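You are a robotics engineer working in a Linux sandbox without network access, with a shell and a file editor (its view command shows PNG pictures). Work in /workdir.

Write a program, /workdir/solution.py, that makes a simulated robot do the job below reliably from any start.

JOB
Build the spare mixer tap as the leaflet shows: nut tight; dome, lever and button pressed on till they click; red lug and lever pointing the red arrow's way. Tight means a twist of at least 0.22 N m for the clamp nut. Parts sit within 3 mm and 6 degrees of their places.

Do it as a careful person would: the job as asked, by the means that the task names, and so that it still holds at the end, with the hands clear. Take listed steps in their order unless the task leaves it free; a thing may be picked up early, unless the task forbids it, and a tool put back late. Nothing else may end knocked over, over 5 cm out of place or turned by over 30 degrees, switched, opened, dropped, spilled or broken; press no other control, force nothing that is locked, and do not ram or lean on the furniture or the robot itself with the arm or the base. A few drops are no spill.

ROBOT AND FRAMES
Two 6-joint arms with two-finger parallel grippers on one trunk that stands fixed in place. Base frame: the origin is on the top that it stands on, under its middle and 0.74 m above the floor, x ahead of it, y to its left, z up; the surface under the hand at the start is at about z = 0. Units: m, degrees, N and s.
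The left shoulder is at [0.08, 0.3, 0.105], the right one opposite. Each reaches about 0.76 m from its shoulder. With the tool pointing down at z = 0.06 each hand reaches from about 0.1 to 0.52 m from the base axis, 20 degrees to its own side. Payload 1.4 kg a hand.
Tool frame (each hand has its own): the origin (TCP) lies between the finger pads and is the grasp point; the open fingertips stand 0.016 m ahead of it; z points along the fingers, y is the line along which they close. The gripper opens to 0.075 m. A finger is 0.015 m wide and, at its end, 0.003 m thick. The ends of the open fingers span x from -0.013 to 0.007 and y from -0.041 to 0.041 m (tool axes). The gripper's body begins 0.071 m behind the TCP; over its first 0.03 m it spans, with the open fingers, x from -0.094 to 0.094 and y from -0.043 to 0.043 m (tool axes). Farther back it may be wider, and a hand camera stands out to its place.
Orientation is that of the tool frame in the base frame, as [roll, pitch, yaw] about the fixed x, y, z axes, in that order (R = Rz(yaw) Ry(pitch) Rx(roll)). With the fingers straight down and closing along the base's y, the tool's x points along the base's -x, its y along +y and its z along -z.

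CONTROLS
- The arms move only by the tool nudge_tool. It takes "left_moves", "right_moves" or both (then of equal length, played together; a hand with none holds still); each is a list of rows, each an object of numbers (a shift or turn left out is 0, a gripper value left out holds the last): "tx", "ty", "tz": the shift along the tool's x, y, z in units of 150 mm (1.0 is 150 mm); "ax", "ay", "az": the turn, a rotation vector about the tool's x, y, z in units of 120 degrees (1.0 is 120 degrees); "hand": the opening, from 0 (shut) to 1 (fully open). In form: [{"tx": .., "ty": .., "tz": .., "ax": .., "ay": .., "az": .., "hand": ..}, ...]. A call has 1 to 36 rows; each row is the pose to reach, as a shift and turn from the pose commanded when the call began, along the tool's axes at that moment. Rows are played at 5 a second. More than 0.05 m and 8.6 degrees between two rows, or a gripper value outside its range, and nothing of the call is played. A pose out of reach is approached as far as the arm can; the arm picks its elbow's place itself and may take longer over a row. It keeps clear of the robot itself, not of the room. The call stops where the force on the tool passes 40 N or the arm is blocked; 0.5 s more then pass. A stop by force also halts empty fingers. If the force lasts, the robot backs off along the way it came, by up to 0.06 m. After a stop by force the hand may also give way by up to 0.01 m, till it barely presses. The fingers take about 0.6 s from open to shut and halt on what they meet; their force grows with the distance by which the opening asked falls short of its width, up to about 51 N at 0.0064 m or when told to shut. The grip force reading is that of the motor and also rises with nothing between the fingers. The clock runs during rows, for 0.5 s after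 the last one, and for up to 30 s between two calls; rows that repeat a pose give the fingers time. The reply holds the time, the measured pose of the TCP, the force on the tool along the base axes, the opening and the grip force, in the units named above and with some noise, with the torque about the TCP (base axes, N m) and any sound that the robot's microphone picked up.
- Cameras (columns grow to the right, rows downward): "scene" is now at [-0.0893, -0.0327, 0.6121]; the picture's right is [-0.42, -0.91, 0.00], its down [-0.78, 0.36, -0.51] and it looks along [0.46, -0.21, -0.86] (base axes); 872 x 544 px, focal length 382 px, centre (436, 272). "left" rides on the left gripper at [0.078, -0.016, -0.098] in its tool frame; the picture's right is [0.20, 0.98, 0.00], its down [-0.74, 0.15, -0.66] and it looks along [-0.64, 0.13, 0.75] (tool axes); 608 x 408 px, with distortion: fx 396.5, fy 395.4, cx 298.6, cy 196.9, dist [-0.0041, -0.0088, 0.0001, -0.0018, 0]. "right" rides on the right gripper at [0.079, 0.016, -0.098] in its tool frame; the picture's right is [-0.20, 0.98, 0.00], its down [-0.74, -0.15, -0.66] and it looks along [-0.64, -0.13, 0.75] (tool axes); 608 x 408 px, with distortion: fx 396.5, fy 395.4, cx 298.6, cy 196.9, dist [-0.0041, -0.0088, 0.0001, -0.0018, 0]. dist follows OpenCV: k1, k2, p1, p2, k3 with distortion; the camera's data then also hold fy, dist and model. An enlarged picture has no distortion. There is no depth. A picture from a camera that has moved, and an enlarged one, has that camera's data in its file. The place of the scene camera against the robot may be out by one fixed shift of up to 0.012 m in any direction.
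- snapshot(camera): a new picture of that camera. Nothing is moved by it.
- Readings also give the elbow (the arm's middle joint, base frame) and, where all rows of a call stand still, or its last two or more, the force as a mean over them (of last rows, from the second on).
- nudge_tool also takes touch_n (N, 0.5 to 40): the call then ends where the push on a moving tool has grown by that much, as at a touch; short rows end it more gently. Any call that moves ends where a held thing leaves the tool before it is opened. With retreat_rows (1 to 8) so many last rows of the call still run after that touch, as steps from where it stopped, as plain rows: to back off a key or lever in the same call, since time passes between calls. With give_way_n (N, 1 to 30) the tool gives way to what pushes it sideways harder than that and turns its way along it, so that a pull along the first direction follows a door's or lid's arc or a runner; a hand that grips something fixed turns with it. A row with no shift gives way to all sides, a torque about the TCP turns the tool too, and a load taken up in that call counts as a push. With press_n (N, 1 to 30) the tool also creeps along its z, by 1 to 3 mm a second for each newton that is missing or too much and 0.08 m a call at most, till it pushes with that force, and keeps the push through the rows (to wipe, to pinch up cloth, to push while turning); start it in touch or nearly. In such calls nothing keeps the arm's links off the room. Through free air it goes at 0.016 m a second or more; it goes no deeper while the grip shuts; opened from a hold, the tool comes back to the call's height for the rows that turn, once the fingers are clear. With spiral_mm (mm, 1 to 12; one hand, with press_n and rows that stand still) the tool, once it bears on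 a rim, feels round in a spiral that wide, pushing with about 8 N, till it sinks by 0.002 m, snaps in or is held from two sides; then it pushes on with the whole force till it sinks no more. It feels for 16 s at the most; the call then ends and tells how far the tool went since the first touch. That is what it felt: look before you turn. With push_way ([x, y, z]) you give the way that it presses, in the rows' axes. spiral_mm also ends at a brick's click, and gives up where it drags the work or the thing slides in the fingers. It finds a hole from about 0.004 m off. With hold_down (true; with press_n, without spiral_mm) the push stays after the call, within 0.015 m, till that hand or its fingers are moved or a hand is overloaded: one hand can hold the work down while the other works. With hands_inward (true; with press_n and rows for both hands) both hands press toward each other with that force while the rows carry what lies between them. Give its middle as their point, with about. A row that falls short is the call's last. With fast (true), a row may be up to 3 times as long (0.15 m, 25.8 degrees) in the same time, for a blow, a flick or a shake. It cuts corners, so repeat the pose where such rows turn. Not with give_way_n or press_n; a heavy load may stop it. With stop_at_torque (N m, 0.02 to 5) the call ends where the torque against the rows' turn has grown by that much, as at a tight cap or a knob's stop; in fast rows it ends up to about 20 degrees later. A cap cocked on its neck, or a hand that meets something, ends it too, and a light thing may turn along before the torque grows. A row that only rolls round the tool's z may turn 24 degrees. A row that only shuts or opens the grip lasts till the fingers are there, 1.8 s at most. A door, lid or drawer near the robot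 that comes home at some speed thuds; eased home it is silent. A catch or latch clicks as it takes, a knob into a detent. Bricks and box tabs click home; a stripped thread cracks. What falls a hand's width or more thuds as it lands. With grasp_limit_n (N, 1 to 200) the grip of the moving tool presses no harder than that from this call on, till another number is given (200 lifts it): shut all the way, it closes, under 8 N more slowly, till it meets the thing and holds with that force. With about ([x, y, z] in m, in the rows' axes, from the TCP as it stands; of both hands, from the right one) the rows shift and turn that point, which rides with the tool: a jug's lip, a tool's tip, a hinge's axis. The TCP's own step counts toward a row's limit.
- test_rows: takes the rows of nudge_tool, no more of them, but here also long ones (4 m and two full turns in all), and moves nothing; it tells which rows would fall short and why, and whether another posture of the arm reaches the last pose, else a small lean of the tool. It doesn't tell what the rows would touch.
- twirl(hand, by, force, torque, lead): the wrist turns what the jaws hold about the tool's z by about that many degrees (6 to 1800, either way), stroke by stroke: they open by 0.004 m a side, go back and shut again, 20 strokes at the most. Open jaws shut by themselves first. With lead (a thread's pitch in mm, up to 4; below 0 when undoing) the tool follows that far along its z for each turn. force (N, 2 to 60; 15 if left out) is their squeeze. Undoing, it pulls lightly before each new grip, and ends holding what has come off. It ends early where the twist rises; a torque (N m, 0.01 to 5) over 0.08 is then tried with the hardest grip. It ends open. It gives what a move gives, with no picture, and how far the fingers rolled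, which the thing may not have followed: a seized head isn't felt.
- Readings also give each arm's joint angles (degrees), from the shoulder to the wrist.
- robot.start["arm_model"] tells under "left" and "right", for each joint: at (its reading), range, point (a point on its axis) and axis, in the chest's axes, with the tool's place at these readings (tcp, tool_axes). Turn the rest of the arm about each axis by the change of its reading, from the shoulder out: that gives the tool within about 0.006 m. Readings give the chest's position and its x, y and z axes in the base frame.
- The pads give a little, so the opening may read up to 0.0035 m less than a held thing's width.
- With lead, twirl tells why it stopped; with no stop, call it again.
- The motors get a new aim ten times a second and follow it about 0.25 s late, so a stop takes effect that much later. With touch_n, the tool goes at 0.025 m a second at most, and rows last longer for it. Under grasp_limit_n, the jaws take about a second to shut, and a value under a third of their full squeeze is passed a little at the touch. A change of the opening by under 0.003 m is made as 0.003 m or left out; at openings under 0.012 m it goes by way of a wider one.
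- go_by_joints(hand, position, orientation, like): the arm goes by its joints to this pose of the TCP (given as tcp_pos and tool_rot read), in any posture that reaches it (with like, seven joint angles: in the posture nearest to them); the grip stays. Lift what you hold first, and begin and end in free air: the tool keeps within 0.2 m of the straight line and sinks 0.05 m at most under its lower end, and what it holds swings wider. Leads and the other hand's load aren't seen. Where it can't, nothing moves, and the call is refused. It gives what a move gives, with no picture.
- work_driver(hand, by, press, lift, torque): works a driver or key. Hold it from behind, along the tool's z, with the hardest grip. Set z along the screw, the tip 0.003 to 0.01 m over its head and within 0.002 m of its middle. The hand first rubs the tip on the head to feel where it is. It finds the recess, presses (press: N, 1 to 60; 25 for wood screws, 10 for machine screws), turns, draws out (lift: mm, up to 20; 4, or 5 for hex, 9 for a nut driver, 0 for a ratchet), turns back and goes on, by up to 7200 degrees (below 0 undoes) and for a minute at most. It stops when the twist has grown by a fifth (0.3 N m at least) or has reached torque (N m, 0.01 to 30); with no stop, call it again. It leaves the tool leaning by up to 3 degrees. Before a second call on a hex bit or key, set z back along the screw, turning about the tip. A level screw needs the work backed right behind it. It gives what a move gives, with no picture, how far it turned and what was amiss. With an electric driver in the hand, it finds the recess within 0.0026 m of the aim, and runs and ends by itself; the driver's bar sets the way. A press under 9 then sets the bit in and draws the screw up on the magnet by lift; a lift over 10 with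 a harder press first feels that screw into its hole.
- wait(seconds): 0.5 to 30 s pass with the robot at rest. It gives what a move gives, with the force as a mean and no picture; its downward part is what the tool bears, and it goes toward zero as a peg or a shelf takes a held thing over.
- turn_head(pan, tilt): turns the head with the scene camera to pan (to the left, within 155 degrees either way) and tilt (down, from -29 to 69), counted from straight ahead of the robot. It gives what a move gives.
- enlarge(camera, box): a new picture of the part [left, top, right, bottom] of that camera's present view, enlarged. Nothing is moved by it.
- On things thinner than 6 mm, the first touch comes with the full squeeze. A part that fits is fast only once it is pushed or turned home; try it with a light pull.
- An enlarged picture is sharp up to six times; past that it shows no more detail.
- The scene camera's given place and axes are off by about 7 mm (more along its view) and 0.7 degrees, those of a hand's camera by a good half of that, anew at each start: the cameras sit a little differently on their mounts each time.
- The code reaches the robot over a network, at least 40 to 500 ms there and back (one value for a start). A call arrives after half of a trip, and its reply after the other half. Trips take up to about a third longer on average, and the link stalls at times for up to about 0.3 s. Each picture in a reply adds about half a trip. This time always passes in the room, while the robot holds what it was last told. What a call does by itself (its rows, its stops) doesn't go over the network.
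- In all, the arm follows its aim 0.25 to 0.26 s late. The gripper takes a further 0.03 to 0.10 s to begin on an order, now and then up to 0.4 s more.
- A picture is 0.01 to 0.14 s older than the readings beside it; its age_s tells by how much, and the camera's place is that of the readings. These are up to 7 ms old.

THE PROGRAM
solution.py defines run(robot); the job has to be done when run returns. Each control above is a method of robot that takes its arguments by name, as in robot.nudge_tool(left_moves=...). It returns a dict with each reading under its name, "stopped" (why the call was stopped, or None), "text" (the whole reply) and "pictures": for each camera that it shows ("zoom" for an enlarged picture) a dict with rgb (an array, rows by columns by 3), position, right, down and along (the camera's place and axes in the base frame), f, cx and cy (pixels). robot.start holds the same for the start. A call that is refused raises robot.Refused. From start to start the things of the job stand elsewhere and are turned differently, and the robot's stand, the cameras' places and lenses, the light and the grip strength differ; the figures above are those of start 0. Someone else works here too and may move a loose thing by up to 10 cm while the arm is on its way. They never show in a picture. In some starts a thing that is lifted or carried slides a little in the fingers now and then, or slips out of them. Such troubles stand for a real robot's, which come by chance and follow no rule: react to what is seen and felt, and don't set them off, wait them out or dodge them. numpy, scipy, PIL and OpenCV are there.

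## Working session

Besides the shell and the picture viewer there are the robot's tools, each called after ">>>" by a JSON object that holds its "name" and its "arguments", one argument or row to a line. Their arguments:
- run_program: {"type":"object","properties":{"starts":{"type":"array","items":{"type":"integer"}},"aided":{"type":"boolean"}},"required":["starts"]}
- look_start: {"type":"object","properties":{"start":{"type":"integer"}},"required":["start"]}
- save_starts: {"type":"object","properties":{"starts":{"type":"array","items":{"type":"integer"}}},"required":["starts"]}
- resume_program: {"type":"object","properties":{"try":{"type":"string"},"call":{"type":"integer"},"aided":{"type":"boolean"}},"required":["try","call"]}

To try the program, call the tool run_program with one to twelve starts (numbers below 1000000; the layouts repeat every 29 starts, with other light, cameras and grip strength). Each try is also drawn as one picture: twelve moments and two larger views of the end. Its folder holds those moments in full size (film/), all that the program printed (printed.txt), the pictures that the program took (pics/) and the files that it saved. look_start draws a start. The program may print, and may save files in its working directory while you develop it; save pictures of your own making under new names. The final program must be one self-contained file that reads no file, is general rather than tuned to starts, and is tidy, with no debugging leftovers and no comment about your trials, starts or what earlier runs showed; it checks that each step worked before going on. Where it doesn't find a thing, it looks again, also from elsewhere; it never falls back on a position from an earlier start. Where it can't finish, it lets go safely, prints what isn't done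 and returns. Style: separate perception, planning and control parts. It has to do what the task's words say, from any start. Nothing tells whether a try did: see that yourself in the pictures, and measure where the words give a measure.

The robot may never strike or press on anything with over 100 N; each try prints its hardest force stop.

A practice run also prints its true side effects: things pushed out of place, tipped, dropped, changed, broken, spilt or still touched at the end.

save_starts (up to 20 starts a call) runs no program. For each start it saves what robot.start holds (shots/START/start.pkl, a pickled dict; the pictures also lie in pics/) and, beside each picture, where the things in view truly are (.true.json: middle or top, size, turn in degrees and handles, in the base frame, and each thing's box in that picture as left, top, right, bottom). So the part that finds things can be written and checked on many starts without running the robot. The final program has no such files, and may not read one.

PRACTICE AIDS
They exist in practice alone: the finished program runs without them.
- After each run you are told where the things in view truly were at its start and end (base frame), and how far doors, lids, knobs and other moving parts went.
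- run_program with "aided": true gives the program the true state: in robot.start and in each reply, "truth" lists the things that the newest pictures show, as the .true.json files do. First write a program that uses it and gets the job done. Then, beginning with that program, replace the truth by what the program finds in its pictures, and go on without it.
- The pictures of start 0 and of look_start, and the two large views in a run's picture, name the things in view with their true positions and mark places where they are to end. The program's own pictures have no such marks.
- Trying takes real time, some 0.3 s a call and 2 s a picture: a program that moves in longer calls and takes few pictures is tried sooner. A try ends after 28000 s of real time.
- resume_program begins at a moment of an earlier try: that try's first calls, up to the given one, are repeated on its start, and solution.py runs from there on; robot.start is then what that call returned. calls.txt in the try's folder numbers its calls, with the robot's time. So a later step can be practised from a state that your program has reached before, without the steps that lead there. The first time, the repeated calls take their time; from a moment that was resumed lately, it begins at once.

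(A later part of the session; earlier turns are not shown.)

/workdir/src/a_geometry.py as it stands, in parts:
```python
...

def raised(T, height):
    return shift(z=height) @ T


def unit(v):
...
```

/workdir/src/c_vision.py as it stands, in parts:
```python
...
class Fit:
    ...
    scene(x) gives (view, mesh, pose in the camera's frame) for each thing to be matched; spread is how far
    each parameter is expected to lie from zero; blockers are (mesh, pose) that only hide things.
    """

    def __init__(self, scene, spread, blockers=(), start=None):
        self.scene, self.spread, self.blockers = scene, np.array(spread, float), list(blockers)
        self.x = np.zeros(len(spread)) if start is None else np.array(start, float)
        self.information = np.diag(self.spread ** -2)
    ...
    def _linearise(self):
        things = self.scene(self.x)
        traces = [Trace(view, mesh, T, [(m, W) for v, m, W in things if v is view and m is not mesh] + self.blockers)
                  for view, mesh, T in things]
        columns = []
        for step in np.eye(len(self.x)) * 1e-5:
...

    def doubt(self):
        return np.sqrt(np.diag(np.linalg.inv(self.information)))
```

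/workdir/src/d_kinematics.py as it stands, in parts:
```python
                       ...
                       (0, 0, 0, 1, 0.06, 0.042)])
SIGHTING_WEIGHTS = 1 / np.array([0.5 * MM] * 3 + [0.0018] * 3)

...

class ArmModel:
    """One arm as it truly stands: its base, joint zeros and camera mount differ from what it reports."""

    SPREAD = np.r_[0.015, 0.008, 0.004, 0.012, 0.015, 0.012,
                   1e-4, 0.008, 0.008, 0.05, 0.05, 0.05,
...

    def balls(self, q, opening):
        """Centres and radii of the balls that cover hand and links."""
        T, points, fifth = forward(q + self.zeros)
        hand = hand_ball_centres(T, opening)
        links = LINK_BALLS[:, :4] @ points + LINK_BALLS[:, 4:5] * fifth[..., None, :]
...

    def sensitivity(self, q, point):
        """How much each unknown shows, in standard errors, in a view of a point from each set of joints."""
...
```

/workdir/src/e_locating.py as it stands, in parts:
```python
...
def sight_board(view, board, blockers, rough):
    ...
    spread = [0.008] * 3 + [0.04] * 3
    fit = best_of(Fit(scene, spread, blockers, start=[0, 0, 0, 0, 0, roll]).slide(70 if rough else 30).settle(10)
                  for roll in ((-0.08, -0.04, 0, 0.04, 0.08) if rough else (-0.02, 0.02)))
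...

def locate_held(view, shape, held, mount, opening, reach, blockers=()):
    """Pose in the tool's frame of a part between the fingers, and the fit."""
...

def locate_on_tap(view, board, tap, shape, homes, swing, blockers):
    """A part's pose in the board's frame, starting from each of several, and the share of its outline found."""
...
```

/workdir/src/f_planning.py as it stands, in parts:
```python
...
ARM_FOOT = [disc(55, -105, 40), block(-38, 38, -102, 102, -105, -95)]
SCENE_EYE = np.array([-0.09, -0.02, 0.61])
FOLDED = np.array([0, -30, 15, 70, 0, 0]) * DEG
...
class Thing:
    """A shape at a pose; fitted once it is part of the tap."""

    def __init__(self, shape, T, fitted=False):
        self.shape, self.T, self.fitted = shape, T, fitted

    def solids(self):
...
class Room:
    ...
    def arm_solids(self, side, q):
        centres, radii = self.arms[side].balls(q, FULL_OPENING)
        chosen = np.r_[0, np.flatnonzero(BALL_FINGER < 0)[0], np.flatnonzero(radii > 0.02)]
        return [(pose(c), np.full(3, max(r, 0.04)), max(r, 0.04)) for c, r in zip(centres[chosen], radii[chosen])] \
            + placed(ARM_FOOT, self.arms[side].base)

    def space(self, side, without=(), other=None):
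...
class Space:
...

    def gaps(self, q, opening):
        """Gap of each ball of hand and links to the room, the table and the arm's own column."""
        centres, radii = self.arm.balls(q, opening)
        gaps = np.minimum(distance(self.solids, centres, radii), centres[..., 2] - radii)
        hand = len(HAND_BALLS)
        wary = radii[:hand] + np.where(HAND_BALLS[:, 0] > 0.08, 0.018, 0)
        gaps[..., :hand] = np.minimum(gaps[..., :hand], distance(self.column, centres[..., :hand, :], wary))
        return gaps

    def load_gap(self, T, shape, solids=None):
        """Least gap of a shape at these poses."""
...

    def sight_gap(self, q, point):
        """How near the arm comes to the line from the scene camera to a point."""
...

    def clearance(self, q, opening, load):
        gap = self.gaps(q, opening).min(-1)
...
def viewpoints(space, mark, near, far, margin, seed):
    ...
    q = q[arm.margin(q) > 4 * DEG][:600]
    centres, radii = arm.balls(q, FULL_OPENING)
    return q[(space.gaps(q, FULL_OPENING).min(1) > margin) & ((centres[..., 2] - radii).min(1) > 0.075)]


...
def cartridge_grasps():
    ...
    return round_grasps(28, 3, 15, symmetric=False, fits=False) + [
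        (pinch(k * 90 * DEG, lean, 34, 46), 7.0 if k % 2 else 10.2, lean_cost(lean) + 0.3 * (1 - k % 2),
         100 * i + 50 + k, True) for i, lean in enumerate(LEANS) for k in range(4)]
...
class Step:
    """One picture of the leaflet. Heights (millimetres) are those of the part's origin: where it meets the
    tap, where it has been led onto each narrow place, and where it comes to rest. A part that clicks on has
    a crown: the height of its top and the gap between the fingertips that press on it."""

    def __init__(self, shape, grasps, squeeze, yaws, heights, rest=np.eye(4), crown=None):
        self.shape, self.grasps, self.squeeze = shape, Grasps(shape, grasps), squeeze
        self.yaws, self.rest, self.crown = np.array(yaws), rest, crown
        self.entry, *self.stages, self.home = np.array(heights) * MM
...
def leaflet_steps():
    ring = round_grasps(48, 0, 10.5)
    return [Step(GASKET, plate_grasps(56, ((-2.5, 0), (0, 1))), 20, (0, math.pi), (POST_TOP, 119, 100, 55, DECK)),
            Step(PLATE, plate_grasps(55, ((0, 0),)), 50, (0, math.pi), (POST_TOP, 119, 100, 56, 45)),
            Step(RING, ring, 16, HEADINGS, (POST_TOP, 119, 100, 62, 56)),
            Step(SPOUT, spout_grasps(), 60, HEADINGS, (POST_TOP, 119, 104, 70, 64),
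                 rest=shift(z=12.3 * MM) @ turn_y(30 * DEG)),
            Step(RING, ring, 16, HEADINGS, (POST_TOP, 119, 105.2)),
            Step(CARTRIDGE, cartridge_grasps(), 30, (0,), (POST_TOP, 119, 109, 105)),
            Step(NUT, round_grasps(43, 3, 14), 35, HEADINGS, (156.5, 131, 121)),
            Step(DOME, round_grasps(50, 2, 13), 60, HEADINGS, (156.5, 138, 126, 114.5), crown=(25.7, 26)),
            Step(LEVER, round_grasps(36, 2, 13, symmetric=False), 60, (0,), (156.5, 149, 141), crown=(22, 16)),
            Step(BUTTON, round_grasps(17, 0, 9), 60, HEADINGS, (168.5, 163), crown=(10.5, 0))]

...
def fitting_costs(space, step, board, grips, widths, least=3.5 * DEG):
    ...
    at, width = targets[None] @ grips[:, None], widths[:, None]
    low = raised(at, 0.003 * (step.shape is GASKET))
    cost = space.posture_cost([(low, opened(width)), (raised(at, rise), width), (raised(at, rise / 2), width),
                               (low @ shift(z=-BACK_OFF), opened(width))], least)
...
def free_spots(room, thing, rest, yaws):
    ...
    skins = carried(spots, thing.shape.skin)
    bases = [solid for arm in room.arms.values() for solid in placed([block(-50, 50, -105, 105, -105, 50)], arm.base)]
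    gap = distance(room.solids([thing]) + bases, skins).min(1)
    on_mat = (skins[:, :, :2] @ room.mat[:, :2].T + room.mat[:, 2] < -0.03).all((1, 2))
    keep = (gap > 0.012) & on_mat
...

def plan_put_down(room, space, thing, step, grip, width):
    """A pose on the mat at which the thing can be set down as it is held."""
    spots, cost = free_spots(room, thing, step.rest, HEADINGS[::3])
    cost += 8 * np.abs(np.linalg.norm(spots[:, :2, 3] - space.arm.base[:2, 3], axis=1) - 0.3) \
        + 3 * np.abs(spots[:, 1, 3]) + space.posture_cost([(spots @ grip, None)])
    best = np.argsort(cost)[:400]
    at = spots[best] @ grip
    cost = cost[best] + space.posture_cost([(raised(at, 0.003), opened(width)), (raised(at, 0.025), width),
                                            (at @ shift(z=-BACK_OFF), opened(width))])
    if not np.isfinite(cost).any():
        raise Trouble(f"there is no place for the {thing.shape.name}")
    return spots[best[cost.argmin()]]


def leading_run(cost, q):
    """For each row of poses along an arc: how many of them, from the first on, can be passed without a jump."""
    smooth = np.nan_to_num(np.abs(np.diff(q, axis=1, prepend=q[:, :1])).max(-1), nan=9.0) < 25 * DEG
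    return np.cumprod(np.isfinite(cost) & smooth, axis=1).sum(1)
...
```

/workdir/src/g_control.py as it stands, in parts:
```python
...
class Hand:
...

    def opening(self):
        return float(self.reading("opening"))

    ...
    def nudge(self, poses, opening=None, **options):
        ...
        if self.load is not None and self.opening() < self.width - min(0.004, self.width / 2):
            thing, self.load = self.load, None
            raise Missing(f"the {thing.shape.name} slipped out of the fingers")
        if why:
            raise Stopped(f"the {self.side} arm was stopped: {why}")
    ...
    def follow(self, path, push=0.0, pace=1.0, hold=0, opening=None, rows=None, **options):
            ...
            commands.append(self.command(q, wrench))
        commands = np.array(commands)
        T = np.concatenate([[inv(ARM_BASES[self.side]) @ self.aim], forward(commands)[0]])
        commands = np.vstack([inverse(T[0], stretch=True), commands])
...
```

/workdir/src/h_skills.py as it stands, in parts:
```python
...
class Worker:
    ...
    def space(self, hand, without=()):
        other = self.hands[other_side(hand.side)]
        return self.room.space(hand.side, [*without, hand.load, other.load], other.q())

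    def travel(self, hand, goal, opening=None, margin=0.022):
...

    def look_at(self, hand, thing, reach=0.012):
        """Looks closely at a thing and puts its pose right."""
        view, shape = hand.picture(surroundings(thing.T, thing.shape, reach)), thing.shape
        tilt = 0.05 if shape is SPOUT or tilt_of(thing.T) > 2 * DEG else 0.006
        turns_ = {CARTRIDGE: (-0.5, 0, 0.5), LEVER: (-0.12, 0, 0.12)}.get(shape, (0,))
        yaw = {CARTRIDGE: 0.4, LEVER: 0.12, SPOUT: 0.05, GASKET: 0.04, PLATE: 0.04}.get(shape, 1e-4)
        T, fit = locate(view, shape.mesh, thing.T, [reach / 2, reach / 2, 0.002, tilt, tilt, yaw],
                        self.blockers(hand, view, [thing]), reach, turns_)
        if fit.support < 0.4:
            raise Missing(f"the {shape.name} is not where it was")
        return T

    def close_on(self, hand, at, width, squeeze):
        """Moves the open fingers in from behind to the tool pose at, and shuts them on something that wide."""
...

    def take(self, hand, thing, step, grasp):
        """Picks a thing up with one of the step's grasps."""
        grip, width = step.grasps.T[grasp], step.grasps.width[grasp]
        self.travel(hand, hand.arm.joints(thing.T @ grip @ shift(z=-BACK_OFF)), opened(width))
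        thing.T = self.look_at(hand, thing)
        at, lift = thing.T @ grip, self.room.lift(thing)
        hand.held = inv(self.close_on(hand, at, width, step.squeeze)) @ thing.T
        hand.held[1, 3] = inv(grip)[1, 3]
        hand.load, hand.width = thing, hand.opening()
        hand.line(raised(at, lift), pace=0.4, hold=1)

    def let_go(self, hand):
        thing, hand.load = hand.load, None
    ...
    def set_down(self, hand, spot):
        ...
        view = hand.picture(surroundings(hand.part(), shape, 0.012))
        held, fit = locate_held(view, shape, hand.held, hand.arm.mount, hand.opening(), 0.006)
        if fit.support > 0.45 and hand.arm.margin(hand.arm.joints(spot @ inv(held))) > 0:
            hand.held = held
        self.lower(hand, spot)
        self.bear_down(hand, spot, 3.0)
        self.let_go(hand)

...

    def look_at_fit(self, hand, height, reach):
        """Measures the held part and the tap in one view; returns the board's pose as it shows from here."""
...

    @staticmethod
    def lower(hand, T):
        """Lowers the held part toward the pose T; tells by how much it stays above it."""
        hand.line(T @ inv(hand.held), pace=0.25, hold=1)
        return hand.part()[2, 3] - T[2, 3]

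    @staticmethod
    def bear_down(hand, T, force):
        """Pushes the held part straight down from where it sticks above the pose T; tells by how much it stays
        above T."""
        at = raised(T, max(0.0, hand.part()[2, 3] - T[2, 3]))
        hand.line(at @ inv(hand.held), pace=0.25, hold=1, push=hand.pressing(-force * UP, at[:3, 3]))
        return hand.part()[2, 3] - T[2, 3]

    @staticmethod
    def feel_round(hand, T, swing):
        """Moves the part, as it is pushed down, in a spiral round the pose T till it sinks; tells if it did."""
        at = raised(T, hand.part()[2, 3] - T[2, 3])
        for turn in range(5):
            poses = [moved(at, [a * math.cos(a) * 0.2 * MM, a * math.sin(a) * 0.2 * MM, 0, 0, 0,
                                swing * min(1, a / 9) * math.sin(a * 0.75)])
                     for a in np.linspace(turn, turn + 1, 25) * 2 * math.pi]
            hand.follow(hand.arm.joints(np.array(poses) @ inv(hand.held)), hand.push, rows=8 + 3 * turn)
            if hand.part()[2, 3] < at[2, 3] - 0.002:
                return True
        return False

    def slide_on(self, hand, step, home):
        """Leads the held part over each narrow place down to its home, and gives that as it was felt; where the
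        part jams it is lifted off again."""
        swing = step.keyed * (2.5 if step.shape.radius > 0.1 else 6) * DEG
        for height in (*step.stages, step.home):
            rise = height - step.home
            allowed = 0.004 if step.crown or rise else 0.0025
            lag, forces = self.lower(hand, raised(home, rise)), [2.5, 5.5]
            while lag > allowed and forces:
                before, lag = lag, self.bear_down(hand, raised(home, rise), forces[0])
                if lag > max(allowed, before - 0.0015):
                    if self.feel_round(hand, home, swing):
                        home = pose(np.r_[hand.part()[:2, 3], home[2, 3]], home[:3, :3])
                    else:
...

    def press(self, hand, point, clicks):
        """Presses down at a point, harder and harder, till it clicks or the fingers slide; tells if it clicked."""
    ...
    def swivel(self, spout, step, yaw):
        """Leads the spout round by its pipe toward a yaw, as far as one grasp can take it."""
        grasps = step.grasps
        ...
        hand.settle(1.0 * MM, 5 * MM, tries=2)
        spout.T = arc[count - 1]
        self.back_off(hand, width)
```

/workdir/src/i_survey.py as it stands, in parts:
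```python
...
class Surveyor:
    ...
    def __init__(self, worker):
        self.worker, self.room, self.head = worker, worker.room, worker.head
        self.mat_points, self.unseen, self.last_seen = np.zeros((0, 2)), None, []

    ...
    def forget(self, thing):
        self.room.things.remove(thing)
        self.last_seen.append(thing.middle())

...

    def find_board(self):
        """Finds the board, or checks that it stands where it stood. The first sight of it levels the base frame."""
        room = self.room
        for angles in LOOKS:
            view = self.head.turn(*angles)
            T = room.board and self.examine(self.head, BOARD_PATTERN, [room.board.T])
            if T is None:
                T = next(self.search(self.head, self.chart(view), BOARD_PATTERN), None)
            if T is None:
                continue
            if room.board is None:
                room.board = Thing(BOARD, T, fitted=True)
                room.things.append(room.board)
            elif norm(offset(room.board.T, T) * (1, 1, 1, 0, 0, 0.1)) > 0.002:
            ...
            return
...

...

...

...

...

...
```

```bash
cd /workdir/dev; cat > p.py <<'E'
from ed import *
# ---------------- vision
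f='src/c_vision.py'
sub(f,'''    each parameter is expected to lie from zero; blockers are (mesh, pose) that only hide things.
''','''    each parameter is expected to lie from zero; blockers are (mesh, pose) that only hide things, by view if
    there are several.
''')
sub(f,'''np.array(spread, float), list(blockers)
''','''np.array(spread, float), blockers
''')
sub(f,'''        traces = [Trace(view, mesh, T, [(m, W) for v, m, W in things if v is view and m is not mesh] + self.blockers)
                  for view, mesh, T in things]
''','''        traces = [Trace(view, mesh, T, self.blockers[view] if isinstance(self.blockers, dict) else self.blockers)
                  for view, mesh, T in things]
''')
between(f,'\n    def doubt(self):',None,'')
f='src/e_locating.py'
sub(f,'slide(70 if rough else 30)','slide(95 if rough else 30)')
between(f,'def locate_held(','def locate_on_tap(','''class Sight:
    """A view of a hand: the tool's pose in the camera's frame, and what may hide the part in its fingers."""

    def __init__(self, view, tool, opening, blockers=()):
        self.view, self.tool, self.blockers = view, tool, [(fingers_at(opening), tool), *blockers]


def slid(held, x):
    """The pose in the tool's frame of a part that has moved between the pads."""
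    pivot = pose(FINGERTIP * 0.6)
    return pivot @ twist(x) @ inv(pivot) @ held


def fit_held(sights, shape, held, spread, start):
    return Fit(lambda x: [(sight.view, shape.mesh, sight.tool @ slid(held, x)) for sight in sights], spread,
               {sight.view: sight.blockers for sight in sights}, start)


def locate_held(sight, shape, held, reach):
    """Pose in the tool's frame of a part between the fingers, and the fit."""
    pixels = reach * sight.view.focal[0] / norm(sight.tool[:3, 3])
    spread = [0.003, 0.002, 0.003, 0.06, 0.12, 0.06] if shape is SPOUT else [reach / 2, 0.0005, reach / 2, 0.02, 0.12, 0.03]

    def fit_from(swing):
        return fit_held([sight], shape, held, spread, [0, 0, 0, 0, swing, 0]).slide(pixels).settle(max(6, pixels / 2))

    fit = fit_from(0)
    if fit.support < 0.85:
        swings = (-0.2, -0.12, -0.06, 0.06, 0.12, 0.2) + ((-0.4, -0.3, 0.3, 0.4) if fit.support < 0.6 else ())
        fit = best_of([fit, *map(fit_from, swings)])
    return slid(held, fit.x), fit


def triangulate(sights, shape, held):
    """The same from several views, where the first has left the part's distance and yaw in doubt."""
    ray, axis = unit(held[:3, 3] - inv(sights[0].tool)[:3, 3]), held[:3, 2]
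    depth, yaws = 0.003 if shape is SPOUT else 0.0018, (0, -0.06, 0.06) if shape in (LEVER, CARTRIDGE) else (0,)
    fit = best_of(fit_held(sights, shape, held, [0.004] * 3 + [0.05] * 3, np.r_[k * depth * ray, yaw * axis]).settle(6)
                  for k in range(-2, 3) for yaw in yaws)
    return slid(held, fit.x), fit


def locate_tap(view, board, tap, height, blockers, reach):
    """The board's pose as the tap shows round that height in a view, and the fit."""
    back, mark = inv(view.T), board @ shift(z=height)
    pixels = reach * view.focal[0] / norm(mark[:3, 3] - view.T[:3, 3])
    fit = Fit(lambda x: [(view, tap, back @ moved(mark, x) @ shift(z=-height))], [0.3 * reach] * 3 + [0.004] * 3,
              [(mesh, back @ T) for mesh, T in blockers]).slide(pixels).settle(max(6, pixels / 2))
    return moved(mark, fit.x) @ shift(z=-height), fit


def locate_fit(views, board, tap, height, shape, tool, held, opening, reach):
    """The board's pose as it shows in the first view, and a held part's pose in the tool's frame as it shows
    against the tap in all of them; the latter is None unless both are found."""
    def tap_in(view, hand, part, within):
        return locate_tap(view, board, tap, height, [(fingers_at(opening), hand), (shape.mesh, hand @ part)], within)

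    def sight(view, shown):
        return Sight(view, inv(view.T) @ shown @ inv(seen) @ tool, opening, [(tap, inv(view.T) @ shown)])

    seen, tap_fit = tap_in(views[0], tool, held, reach)
    found, part_fit = locate_held(sight(views[0], seen), shape, held, reach * (3 if shape is SPOUT else 1))
    if norm(offset(held, found)[:3]) > 1.5 * MM:
        seen, tap_fit = tap_in(views[0], tool, found, reach)
    if part_fit.support < 0.45 or tap_fit.support < 0.3:
        return seen, None
    for view in views[1:]:
        shown, tap_fit = tap_in(view, board @ inv(seen) @ tool, found, 0.009)
        if tap_fit.support > 0.35:
            better, fit = triangulate([sight(views[0], seen), sight(view, shown)], shape, found)
            if fit.supports[0] > 0.6 * part_fit.support and fit.supports[1] > 0.35:
                found = better
    return seen, found


''')
# ---------------- kinematics
f='src/d_kinematics.py'
sub(f,'''

class ArmModel:''','''

def ball_centres(q, opening):
    """Centres of the balls that cover hand and links."""
    T, points, fifth = forward(q)
    links = LINK_BALLS[:, :4] @ points + LINK_BALLS[:, 4:5] * fifth[..., None, :]
    return np.concatenate([hand_ball_centres(T, opening), links], -2)


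def dip(T, level):
    """How far the fingertips of tools at these poses reach below a level."""
    tips = np.array([(FINGER_SECTIONS[-1][1], 0, FINGER_SECTIONS[-1][0]), (FINGER_FRONT, 0, FINGER_SECTIONS[-1][0])])
    return np.maximum(level - carried(T, tips * MM)[..., 2].min(-1), 0)


class ArmModel:''')
sub(f,'''SIGHTING_WEIGHTS =''','''BALL_RADII = np.r_[HAND_BALLS[:, 3], LINK_BALLS[:, 5]]
SIGHTING_WEIGHTS =''')
between(f,'    def balls(self, q, opening):','    def sensitivity','''    def balls(self, q, opening):
        return apply(self.base, ball_centres(q + self.zeros, opening))

''')
sub(f,'np.r_[0.015, 0.008, 0.004, 0.012, 0.015, 0.012,','np.r_[0.018, 0.012, 0.004, 0.012, 0.015, 0.015,')
f='src/a_geometry.py'
sub(f,'''def raised(T, height):
    return shift(z=height) @ T
''','''def raised(T, height):
    """Poses moved straight up, each by its own height or all by the same."""
    return T + np.multiply.outer(height, shift(z=1) - np.eye(4))
''')
# ---------------- planning
f='src/f_planning.py'
sub(f,'''SCENE_EYE =''','''# The robot's controller, which goes by its readings, keeps its hands out of the first and its links out of the second.
BARRED = ([solid for base in ARM_BASES.values() for solid in placed([disc(67, -105, 50)], base)], [disc(42, 0, 700)])
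SCENE_EYE =''')
sub(f,'''    """A shape at a pose; fitted once it is part of the tap."""

    def __init__(self, shape, T, fitted=False):
        self.shape, self.T, self.fitted = shape, T, fitted
''','''    """A shape at a pose; fitted once it is part of the tap, lost when it has been missed there."""

    def __init__(self, shape, T, fitted=False):
        self.shape, self.T, self.fitted, self.lost = shape, T, fitted, False
''')
sub(f,'''        centres, radii = self.arms[side].balls(q, FULL_OPENING)
        chosen = np.r_[0, np.flatnonzero(BALL_FINGER < 0)[0], np.flatnonzero(radii > 0.02)]
        return [(pose(c), np.full(3, max(r, 0.04)), max(r, 0.04)) for c, r in zip(centres[chosen], radii[chosen])] \\
            + placed(ARM_FOOT, self.arms[side].base)
''','''        chosen = np.r_[0, np.flatnonzero(BALL_FINGER < 0)[0], np.flatnonzero(BALL_RADII > 0.02)]
        balls = zip(self.arms[side].balls(q, FULL_OPENING)[chosen], np.maximum(BALL_RADII[chosen], 0.04))
        return [(pose(centre), np.full(3, r), r) for centre, r in balls] + placed(ARM_FOOT, self.arms[side].base)
''')
between(f,'    def gaps(self, q, opening):','    def load_gap','''    def gaps(self, q, opening):
        """Gap of each ball of hand and links to the room, the table and the robot itself."""
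        centres, told = self.arm.balls(q, opening), apply(ARM_BASES[self.arm.side], ball_centres(q, opening))
        hand, links = slice(len(HAND_BALLS)), slice(len(HAND_BALLS), None)
        gaps = np.minimum(distance(self.solids, centres, BALL_RADII), centres[..., 2] - BALL_RADII)
        for solids, points, some in ((self.column, centres, hand), (BARRED[0], told, hand), (BARRED[1], told, links)):
            gaps[..., some] = np.minimum(gaps[..., some], distance(solids, points[..., some, :], BALL_RADII[some]))
        return gaps

''')
between(f,'    def sight_gap(self, q, point):','    def clearance','''    def sight_gap(self, q, point, eye=SCENE_EYE):
        """How near the arm, save for its fingertips, comes to the line from an eye to a point."""
        centres, way = self.arm.balls(q, 0.03)[..., ~FINGERTIP_BALLS, :] - point, unit(eye - point)[..., None, :]
        along = np.maximum((centres * way).sum(-1, keepdims=True), 0)
        return (np.linalg.norm(centres - along * way, axis=-1) - BALL_RADII[~FINGERTIP_BALLS]).min(-1)

''')
sub(f,'''    centres, radii = arm.balls(q, FULL_OPENING)
    return q[(space.gaps(q, FULL_OPENING).min(1) > margin) & ((centres[..., 2] - radii).min(1) > 0.075)]
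''','''    heights = arm.balls(q, FULL_OPENING)[..., 2] - BALL_RADII
    return q[(space.gaps(q, FULL_OPENING).min(1) > margin) & (heights.min(1) > 0.075)]


def witness_view(space, start, working, q_working, point, eye):
    """Joints from which the idle arm's camera sees a point of the tap past the working arm, and across the line
    from another eye; None if there are none."""
    q = np.vstack([viewpoints(space, point, 0.22, 0.5, 0.035, seed) for seed in range(2)])
    if not len(q):
        return None
    eyes = (space.arm.tool(q) @ space.arm.mount)[:, :3, 3]
    ways, far = unit(eyes - point), np.linalg.norm(eyes - point, axis=1)
    rays = point + np.linspace(0.04, 0.3, 14)[:, None, None] * ways
    gap = np.minimum(working.sight_gap(q_working, point, eyes), distance(working.solids[:-1], rays[:9]).min(0))
    cost = 6 * np.clip(1 - gap / 0.025, 0, 2) + 5 * (ways @ unit(eye - point)) ** 2 + 3 * far + 2 * ways[:, 2] ** 2 \\
        + 0.4 * np.abs(q - start).max(1) + 3 * (space.sight_gap(q, point) < 0.04)
    return q[cost.argmin()]
''')
sub(f,'''    tap, where it has been led onto each narrow place, and where it comes to rest. A part that clicks on has
    a crown: the height of its top and the gap between the fingertips that press on it."""
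''','''    tap, where it has been led onto each narrow place, and where it comes to rest. A part that clicks on has
    a crown: the height of its top and the gap between the fingertips that press on it. A snug one has to be
    lined up from two sides."""
''')
sub(f,'''rest=np.eye(4), crown=None):
        self.shape, self.grasps, self.squeeze = shape, Grasps(shape, grasps), squeeze
''','''rest=np.eye(4), crown=None, snug=False):
        self.shape, self.grasps, self.squeeze, self.snug = shape, Grasps(shape, grasps), squeeze, snug
''')
sub(f,'((-2.5, 0), (0, 1))','((-1.5, 0), (0, 1))')
sub(f,'''(POST_TOP, 119, 104, 70, 64),
                 rest=shift(z=12.3 * MM) @ turn_y(30 * DEG)),''','''(POST_TOP, 119, 109, 99, 88, 77, 69, 64),
                 rest=shift(z=12.3 * MM) @ turn_y(30 * DEG), snug=True),''')
sub(f,'(POST_TOP, 119, 109, 105)),','(POST_TOP, 119, 109, 105), snug=True),')
sub(f,'''(156.5, 149, 141), crown=(22, 16)),''','''(156.5, 149, 141), crown=(22, 16),
                 snug=True),''')
sub(f,'(168.5, 163), crown=(10.5, 0))]','(168.5, 164), crown=(10.5, 0), snug=True)]')
sub(f,'pinch(k * 90 * DEG, lean, 34, 46)','pinch(k * 90 * DEG, lean, 35.5, 46)')
sub(f,'''    low = raised(at, 0.003 * (step.shape is GASKET))
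''','''    low = raised(at, dip(at, step.home + 0.001))
''')
sub(f,'''    bases = [solid for arm in room.arms.values() for solid in placed([block(-50, 50, -105, 105, -105, 50)], arm.base)]
    gap = distance(room.solids([thing]) + bases, skins).min(1)
''','''    gap = distance(room.solids([thing]) + room.arm_feet(), skins).min(1)
''')
between(f,'def plan_put_down(','def leading_run','''def plan_put_down(room, space, thing, step, grip, width):
    """A pose on the mat at which the thing can be set down as it is held: the way it rests, if that can be."""
    hanging = pose(rotation=(tool_axes(0, 15 * DEG) @ inv(grip))[:3, :3])
    for rest in (step.rest, raised(hanging, -apply(hanging, thing.shape.skin)[:, 2].min())):
        spots, cost = free_spots(room, thing, rest, HEADINGS[::3])
        cost += 8 * np.abs(np.linalg.norm(spots[:, :2, 3] - space.arm.base[:2, 3], axis=1) - 0.3) \\
            + 3 * np.abs(spots[:, 1, 3]) + space.posture_cost([(spots @ grip, None)])
        best = np.argsort(cost)[:400]
        at = raised(spots[best] @ grip, dip(rest @ grip, 0.002))
        cost = cost[best] + space.posture_cost([(at, opened(width)), (raised(at, 0.025), width),
                                                (at @ shift(z=-BACK_OFF), opened(width))])
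        if np.isfinite(cost).any():
            return spots[best[cost.argmin()]]
    raise Trouble(f"there is no place for the {thing.shape.name}")


''')
# ---------------- control
f='src/g_control.py'
sub(f,'''            thing, self.load = self.load, None
            raise''','''            thing, self.load = self.load, None
            thing.T, thing.lost = self.part(), True
            raise''')
sub(f,'''        commands = np.array(commands)
''','''        commands = np.clip(commands, np.minimum(JOINT_LOW, path), np.maximum(JOINT_HIGH, path))
''')
sub(f,'''    def opening(self):
''','''    def landing(self, T, level):
        """The pose T of the held part, or as much above it as the fingertips would reach below a level."""
        return raised(T, dip(T @ inv(self.held), level))

    def opening(self):
''')
f='src/h_skills.py'
sub(f,'''        return self.room.space(hand.side, [*without, hand.load, other.load], other.q())
''','''        if other.load is not None:
            other.load.T = other.part()
        return self.room.space(hand.side, [*without, hand.load], other.q())
''')
between(f,'    def look_at(self, hand, thing, reach=0.012):','    def close_on','''    def look_at(self, hand, thing, reach=0.012):
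        """A thing's pose as it shows from close by."""
        view, shape = hand.picture(surroundings(thing.T, thing.shape, reach)), thing.shape
        tilt = 0.05 if shape is SPOUT or tilt_of(thing.T) > 2 * DEG else 0.006
        yaw = {CARTRIDGE: 0.4, LEVER: 0.12, SPOUT: 0.05, GASKET: 0.04, PLATE: 0.04}.get(shape, 1e-4)
        T, fit = best_front(view, PATTERN_OF[shape], [thing.T], [reach / 2, reach / 2, 0.002, tilt, tilt, yaw],
                            self.blockers(hand, view, [thing]), reach)
        if fit.support < 0.4:
            thing.lost = not thing.fitted
            raise Missing(f"the {shape.name} is not where it was")
        return T

''')
between(f,'    def take(self, hand, thing, step, grasp):','        hand.held = inv(self.close_on','''    def take(self, hand, thing, step, grasp):
        """Picks a thing up with one of the step's grasps, unless it turns out to lie otherwise; tells if it did."""
        grip, width, expected = step.grasps.T[grasp], step.grasps.width[grasp], thing.T
        self.travel(hand, hand.arm.joints(thing.T @ grip @ shift(z=-BACK_OFF)), opened(width))
        thing.T = self.look_at(hand, thing)
        at, lift = thing.T @ grip, self.room.lift(thing)
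        if norm(offset(expected, thing.T)[3:]) > 15 * DEG or hand.arm.margin(hand.arm.joints(at)) < 0:
            return False
''')
sub(f,'''        hand.line(raised(at, lift), pace=0.4, hold=1)
''','''        hand.line(raised(at, lift), pace=0.4, hold=1)
        return True
''')
sub(f,'''        held, fit = locate_held(view, shape, hand.held, hand.arm.mount, hand.opening(), 0.006)
''','''        held, fit = locate_held(Sight(view, inv(hand.arm.mount), hand.opening()), shape, hand.held, 0.006)
''')
sub(f,'''        self.lower(hand, spot)
        self.bear_down(hand, spot, 3.0)
''','''        self.lower(hand, hand.landing(spot, 0.0))
        self.bear_down(hand, hand.landing(spot, 0.0), 3.0)
''')
between(f,'    def look_at_fit(','    @staticmethod\n    def lower','''    def post_witness(self, hand, height):
        """Brings the other hand to where its camera sees this one's work at that height on the tap."""
        witness, eye = self.hands[other_side(hand.side)], self.head if hand.load.shape is SPOUT else hand
        q = witness_view(self.space(witness), witness.goal, self.room.space(hand.side, [hand.load]), hand.q(),
                         apply(self.room.board.T, (0, 0, height)), eye.camera()[:3, 3])
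        if q is not None:
            self.travel(witness, q, FULL_OPENING, margin=0.03)
        return [] if q is None else [witness]

    def look_at_fit(self, hand, height, reach, witnesses=()):
        """Measures the held part against the tap; returns the board's pose as it shows from here, or None."""
        tool, shape = hand.tool(), hand.load.shape

        def around(size):
            return np.vstack([apply(tool @ hand.held, (0, 0, min(shape.top, 0.04) / 2)) + size * CORNERS,
                              apply(self.room.board.T, (0, 0, height - 0.02)) + size * CORNERS])

        own = around(0.05 if shape in (GASKET, PLATE) else 0.03 + reach)
        views = [self.head.picture(np.vstack([own, apply(tool @ hand.held, shape.skin)])) if shape is SPOUT
                 else hand.picture(own)] + [witness.picture(around(0.045)) for witness in witnesses]
        board, held = locate_fit(views, self.room.board.T, self.room.tap_mesh(), height, shape, tool, hand.held,
                                 hand.opening(), reach)
        if held is not None:
            hand.held = held
        return board if held is not None else None

    def hover(self, hand, step, witnessed):
        """Brings the held part exactly over its place; returns the part's pose at home."""
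        board, yaw, found, witnesses = self.room.board.T, None, 0, []
        for look in range(7):
            costs = fitting_costs(self.room.space(hand.side, [hand.load]), step, self.room.board.T,
                                  inv(hand.held)[None], np.array([hand.opening()]), 1 * DEG)[0]
            if not np.isfinite(costs.min()):
                raise Awkward(f"the {step.shape.name} cannot be fitted as it is held")
            if yaw is None or costs[yaw] > costs.min() + 4:
                yaw, found, witnesses = costs.argmin(), 0, []
                above = shift(z=step.entry + HOVER) @ turn_z(step.yaws[yaw])
                q = hand.arm.joints(np.array([raised(board, more) @ above @ inv(hand.held) for more in (0.012, 0.006, 0)]))
                self.park(but=hand)
                self.travel(hand, q[np.argmax(hand.arm.margin(q) >= min(2 * DEG, hand.arm.margin(q).max()))])
            if witnessed and found == 1:
                witnesses = self.post_witness(hand, step.entry)
            seen = self.look_at_fit(hand, step.entry, (0.003 if found else 0.005) * (1 + look // 3), witnesses)
            if seen is None:
                seen = self.look_at_fit(hand, step.entry, 0.012, witnesses)
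            if seen is None:
                raise Missing(f"the {step.shape.name} and the tap do not show together")
            board, found = seen, found + 1
            miss = offset(hand.part(), board @ above)
            if found > 1 and norm(miss[:2]) < (0.6 + 0.2 * found) * MM and norm(miss[3:]) < (0.6 + 0.2 * found) * DEG:
                return board @ shift(z=step.home) @ turn_z(step.yaws[yaw])
            if hand.arm.margin(hand.arm.joints(board @ above @ inv(hand.held))) > 0:
                hand.line(board @ above @ inv(hand.held), pace=0.5, hold=1)
                hand.settle(0.6 * MM, 3 * MM, point=hand.held[:3, 3], tries=2)
        raise Trouble(f"the {step.shape.name} could not be lined up")

''')
between(f,'    @staticmethod\n    def feel_round','    def press(self','''    @staticmethod
    def feel_round(hand, T, turns_, rock, swing):
        """Moves the part, as it is pushed down, in a spiral round the pose T, rocking it and swinging it about
        its axis, till it sinks; tells if it did."""
        at = raised(T, hand.part()[2, 3] - T[2, 3])
        for turn in range(turns_):
            poses = [moved(at, np.r_[0.2 * MM * a * np.array([math.cos(a), math.sin(a), 0]), min(1, a / 9) * np.array(
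                [rock * math.cos(1.4 * a), rock * math.sin(1.4 * a), swing * math.sin(0.75 * a)])])
                     for a in np.linspace(turn, turn + 1, 25) * 2 * math.pi]
            hand.follow(hand.arm.joints(np.array(poses) @ inv(hand.held)), hand.push, rows=8 + 3 * turn)
            if hand.part()[2, 3] < at[2, 3] - 0.002:
                return True
        return False

    def slide_on(self, hand, step, home):
        """Leads the held part over each narrow place down to its home, and gives that as it was felt; where the
        part jams it is lifted off again."""
        def felt():
            return pose(np.r_[hand.part()[:2, 3], home[2, 3]], home[:3, :3])

        sleeve, last = step.shape is SPOUT, hand.landing(home, home[2, 3])[2, 3] - home[2, 3]
        swing = step.keyed * (2.5 if step.shape.radius > 0.1 else 6) * DEG
        self.lower(hand, raised(home, step.entry + 0.003 - step.home))
        hand.settle(0.5 * MM, 3 * MM, point=hand.held[:3, 3], tries=2)
        for height in (*step.stages, step.home):
            rise, allowed = max(height - step.home, last), 0.004 if step.crown or height > step.home else 0.0028
            lag, forces = self.lower(hand, raised(home, rise)), [2.5, 5.5]
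            guided = hand.part()[2, 3] - home[2, 3] < step.entry - step.home - 0.006
            if sleeve and guided:
                home = felt()
            while lag > allowed and forces:
                before, lag = lag, self.bear_down(hand, raised(home, rise), forces[0])
                if lag > max(allowed, before - 0.0015):
                    if self.feel_round(hand, home, 3 if guided or sleeve else 5, 1.5 * DEG * sleeve, swing):
                        home = felt()
                    else:
                        forces.pop(0)
                    lag = hand.part()[2, 3] - home[2, 3] - rise
            if lag > allowed:
                self.lower(hand, raised(home, step.entry + HOVER - step.home))
                raise Trouble(f"the {step.shape.name} did not slide on")
        self.bear_down(hand, raised(home, last), 2.5)
        return home

''')
# ---------------- survey
f='src/i_survey.py'
sub(f,"self.mat_points, self.unseen, self.last_seen =","self.mat_points, self.unseen, self.forgotten =")
sub(f,"self.last_seen.append(thing.middle())","self.forgotten.append(thing)")
between(f,'    def find_board(self):','    def look(self, angles)','''    def find_board(self):
        """Finds the board for the first time; that sight of it levels the base frame."""
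        for angles in LOOKS:
            for T in self.search(self.head, self.chart(self.head.turn(*angles)), BOARD_PATTERN):
                self.room.board = Thing(BOARD, T, fitted=True)
                self.room.things.append(self.room.board)
                return self.look(angles)
        raise Missing("the board was not found")

    def check_board(self):
        """Makes sure that the board stands where it stood, or finds where it has been pushed."""
        view, known = self.look(AHEAD), self.room.board.T
        T = self.examine(self.head, BOARD_PATTERN, [known])
        if T is None:
            rough, _ = locate(view, self.room.tap_mesh(), known, [0.1, 0.1, 0.002, 0.01, 0.01, 0.2], [], 0.12,
                              np.arange(-4, 5) * 0.08)
            T = self.examine(self.head, BOARD_PATTERN, [rough])
        if T is None:
            raise Missing("the board is not where it was")
        T = min((T, T @ turn_z(math.pi)), key=lambda T: norm(offset(known, T)[3:]))
        if norm(offset(known, T) * (1, 1, 1, 0, 0, 0.1)) > 0.002:
            self.room.move_board(T)

''')
between(f,'    def take_in(self','        for thing in self.room.things:\n            if thing.shape not in (STAND, REST)','''    def in_view(self, chart, thing):
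        points = apply(thing.T, thing.shape.skin)
        shown = chart.shows(points)
        for other in self.room.things:
            if other is not thing:
                shown &= ~other.shape.mesh.hides(apply(inv(other.T), chart.view.T[:3, 3]), apply(inv(other.T), points))
        return shown.mean() > 0.7

    def take_in(self, eye, view, doubted=None):
        """Forgets what is no longer where a view should show it, and adds what it shows of the lacking things."""
        chart = self.chart(view)
        for thing in self.lying():
            if eye is self.head and not self.room.on_tap(thing.T) and self.in_view(chart, thing) \\
                    and (thing.shape is doubted or chart.match(PATTERN_OF[thing.shape], thing.T) < 0.58):
                self.forget(thing)
''')
between(f,'    def survey(self','    def search_by_hand','''    def survey(self, step=None):
        """Brings the room up to date with the scene camera; the parts for this step are found anew."""
        if self.room.board is None:
            self.find_board()
        else:
            self.check_board()
        for thing in self.lying():
            if thing.lost or (step and self.room.on_tap(thing.T) and not self.inspect(thing, step)):
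                self.forget(thing)
        self.unseen = self.room.mat_cells()
        for angles in LOOKS:
            self.take_in(self.head, self.look(angles), step.shape if step and angles == AHEAD else None)
            if not self.lacking():
                break
        self.face_board()
        for old in [thing for thing in self.forgotten if step and thing.shape is step.shape][-1:]:
            thing = Thing(old.shape, old.T)
            if PATTERN_OF[old.shape] in self.lacking() and self.inspect(thing, step, 0.6):
                self.room.things.append(thing)

''')
sub(f,'''            weights = 1 + sum(20 * (np.linalg.norm(cells - place, axis=1) < 0.13) for place in self.last_seen[-2:]) \\
                + np.zeros(len(cells))
''','''            weights = sum((20 * (np.linalg.norm(cells[:, :2] - old.middle()[:2], axis=1) < 0.13)
                           for old in self.forgotten[-2:]), np.ones(len(cells)))
''')
sub(f,'def inspect(self, thing, step):','def inspect(self, thing, step, least=0.4):')
sub(f,'''        if fit.support > 0.4:
            thing.T = board @ T
        return fit.support > 0.4''','''        if fit.support > least:
            thing.T = board @ T
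        return fit.support > least''')
# ---------------- job
f='src/j_job.py'
sub(f,'ATTEMPTS = 8','ATTEMPTS = 12')
between(f,'    def persist(','    def put_down','''    def persist(self, action, *arguments):
        """Tries an action till it works, clearing up after each mishap."""
        for _ in range(3):
            try:
                return action(*arguments)
            except Trouble as trouble:
                self.recover(trouble)
        return action(*arguments)

    def holder(self):
        return next((hand for hand in self.hands.values() if hand.load is not None), None)

    def free_hands(self, keep=False):
        """Parks the hands, and sets down what they hold unless it is to be kept."""
        for _ in range(4):
            try:
                for hand in self.hands.values():
                    if np.abs(hand.goal - PARKED[hand.side]).max() > 3 * DEG:
                        self.worker.withdraw(hand)
                if self.holder() and not keep:
                    self.worker.park(but=self.holder())
                    self.put_down(self.holder())
                return self.worker.park()
            except Trouble as trouble:
                print(f"While clearing up, {trouble}.")

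    def recover(self, trouble, step=None, keep=False):
        """Frees the hands after a mishap and looks round again, at need also with the hands' cameras."""
        print(f"Trying again, as {trouble}.")
        self.free_hands(keep)
        try:
            self.surveyor.survey(step)
            if step and not self.room.all(step.shape):
                self.surveyor.search_by_hand()
        except Trouble as more:
            print(f"While looking round, {more}.")
            self.free_hands(keep)

''')
between(f,'    def prepare(self):','    def fetch','''    def prepare(self):
        self.worker.unfold()
        self.persist(self.surveyor.survey)
        for hand in self.hands.values():
            self.persist(self.worker.calibrate, hand)
            self.persist(self.worker.park)
        self.persist(self.surveyor.search_by_hand)

''')
sub(f,'''        for _ in range(4):
            under_spout''','''        for _ in range(5):
            under_spout''')
sub(f,'''                self.worker.take(hand, thing, step, carry.grasp)
''','''                if not self.worker.take(hand, thing, step, carry.grasp):
                    continue
''')
sub(f,'''            self.surveyor.survey(self.steps[self.done:])
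        raise''','''            self.surveyor.survey(step)
        raise''')
between(f,'    def mount(self, step):','    def make_way','''    def mount(self, step):
        """Brings one part home on the tap; returns it."""
        fines = {side: np.zeros(len(step.grasps.T)) for side in self.hands}
        for attempt in range(ATTEMPTS):
            try:
                for thing in self.surveyor.lying():
                    if attempt and thing.shape is step.shape and self.room.on_tap(thing.T) and self.seated(thing, step):
                        return thing
                if not self.holder():
                    self.make_way()
                hand = self.holder() or self.fetch(step, fines)
                thing, clicks = hand.load, self.worker.rig.clicks
                home = self.worker.slide_on(hand, step, self.worker.hover(hand, step, step.snug or attempt > 1))
                if step.crown:
                    self.worker.press(hand, home[:3, 3], clicks)
                self.worker.let_go(hand)
                if self.seated(thing, step):
                    return thing
                raise Trouble(f"the {step.shape.name} does not sit right")
            except Trouble as trouble:
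                self.recover(trouble, step, keep=attempt % 2 == 0 and not isinstance(trouble, Awkward))
        raise Trouble(f"the {step.shape.name} could not be fitted")

''')
between(f,'    def point_spout(','    def click_home','''    def point_spout(self, yaw):
        """Swivels the spout till it shows pointing along that yaw from the arrow."""
        spout, aim, arrived = self.room.all(SPOUT, fitted=True)[0], yaw, False
        for attempt in range(7):
            self.worker.park()
            if not self.surveyor.inspect(spout, self.spout_step):
                raise Missing("the spout does not show on the tap")
            miss = wrap(yaw_of(inv(self.room.board.T) @ spout.T) - yaw)
            if abs(miss) < (12 if yaw or self.done < len(self.steps) else 1.2 + 0.5 * attempt) * DEG:
                return
            aim -= arrived * np.clip(miss, -4 * DEG, 4 * DEG)
            arrived = self.worker.swivel(spout, self.spout_step, aim)
        raise Trouble("the spout does not point the right way")

    def screw_down(self, nut, step, height):
        """Tightens the nut that was put on at that height."""
        self.worker.tighten(nut, step)
        self.worker.park()
        if self.surveyor.inspect(nut, step) and nut.T[2, 3] > max(height, step.home) - 0.002:
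            raise Trouble("the nut has not gone down")

''')
sub(f,'self.persist(self.screw_down, thing, step)','self.persist(self.screw_down, thing, step, thing.T[2, 3])')
sub(f,'''        self.clear_up(trouble)
        left''','''        self.free_hands()
        left''')
sub(f,'''print(f"Not done: {', '.join(left)}.")''','''print(f"Stopped, as {trouble}. Not done: {', '.join(left)}.")''')
f='src/h_skills.py'
sub(f,'''as far as one grasp can take it."""''','''as far as one grasp can take it; tells if it arrived."""''')
sub(f,'''        spout.T = arc[count - 1]
        self.back_off(hand, width)
''','''        spout.T = arc[count - 1]
        self.back_off(hand, width)
        return count == len(arc)
''')
E
python p.py; cd ..; python build.py; python -m pyflakes solution.py 2>&1 | head; grep -n "balls(" src/*.py
```

```text
2707 lines
python3.13: No module named pyflakes
src/d_kinematics.py:88:def hand_balls():
src/d_kinematics.py:102:HAND_BALLS, BALL_FINGER = hand_balls()
src/d_kinematics.py:155:    def balls(self, q, opening):
src/f_planning.py:91:        balls = zip(self.arms[side].balls(q, FULL_OPENING)[chosen], np.maximum(BALL_RADII[chosen], 0.04))
src/f_planning.py:133:        centres, told = self.arm.balls(q, opening), apply(ARM_BASES[self.arm.side], ball_centres(q, opening))
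src/f_planning.py:153:        centres, way = self.arm.balls(q, 0.03)[..., ~FINGERTIP_BALLS, :] - point, unit(eye - point)[..., None, :]
src/f_planning.py:232:    heights = arm.balls(q, FULL_OPENING)[..., 2] - BALL_RADII
```

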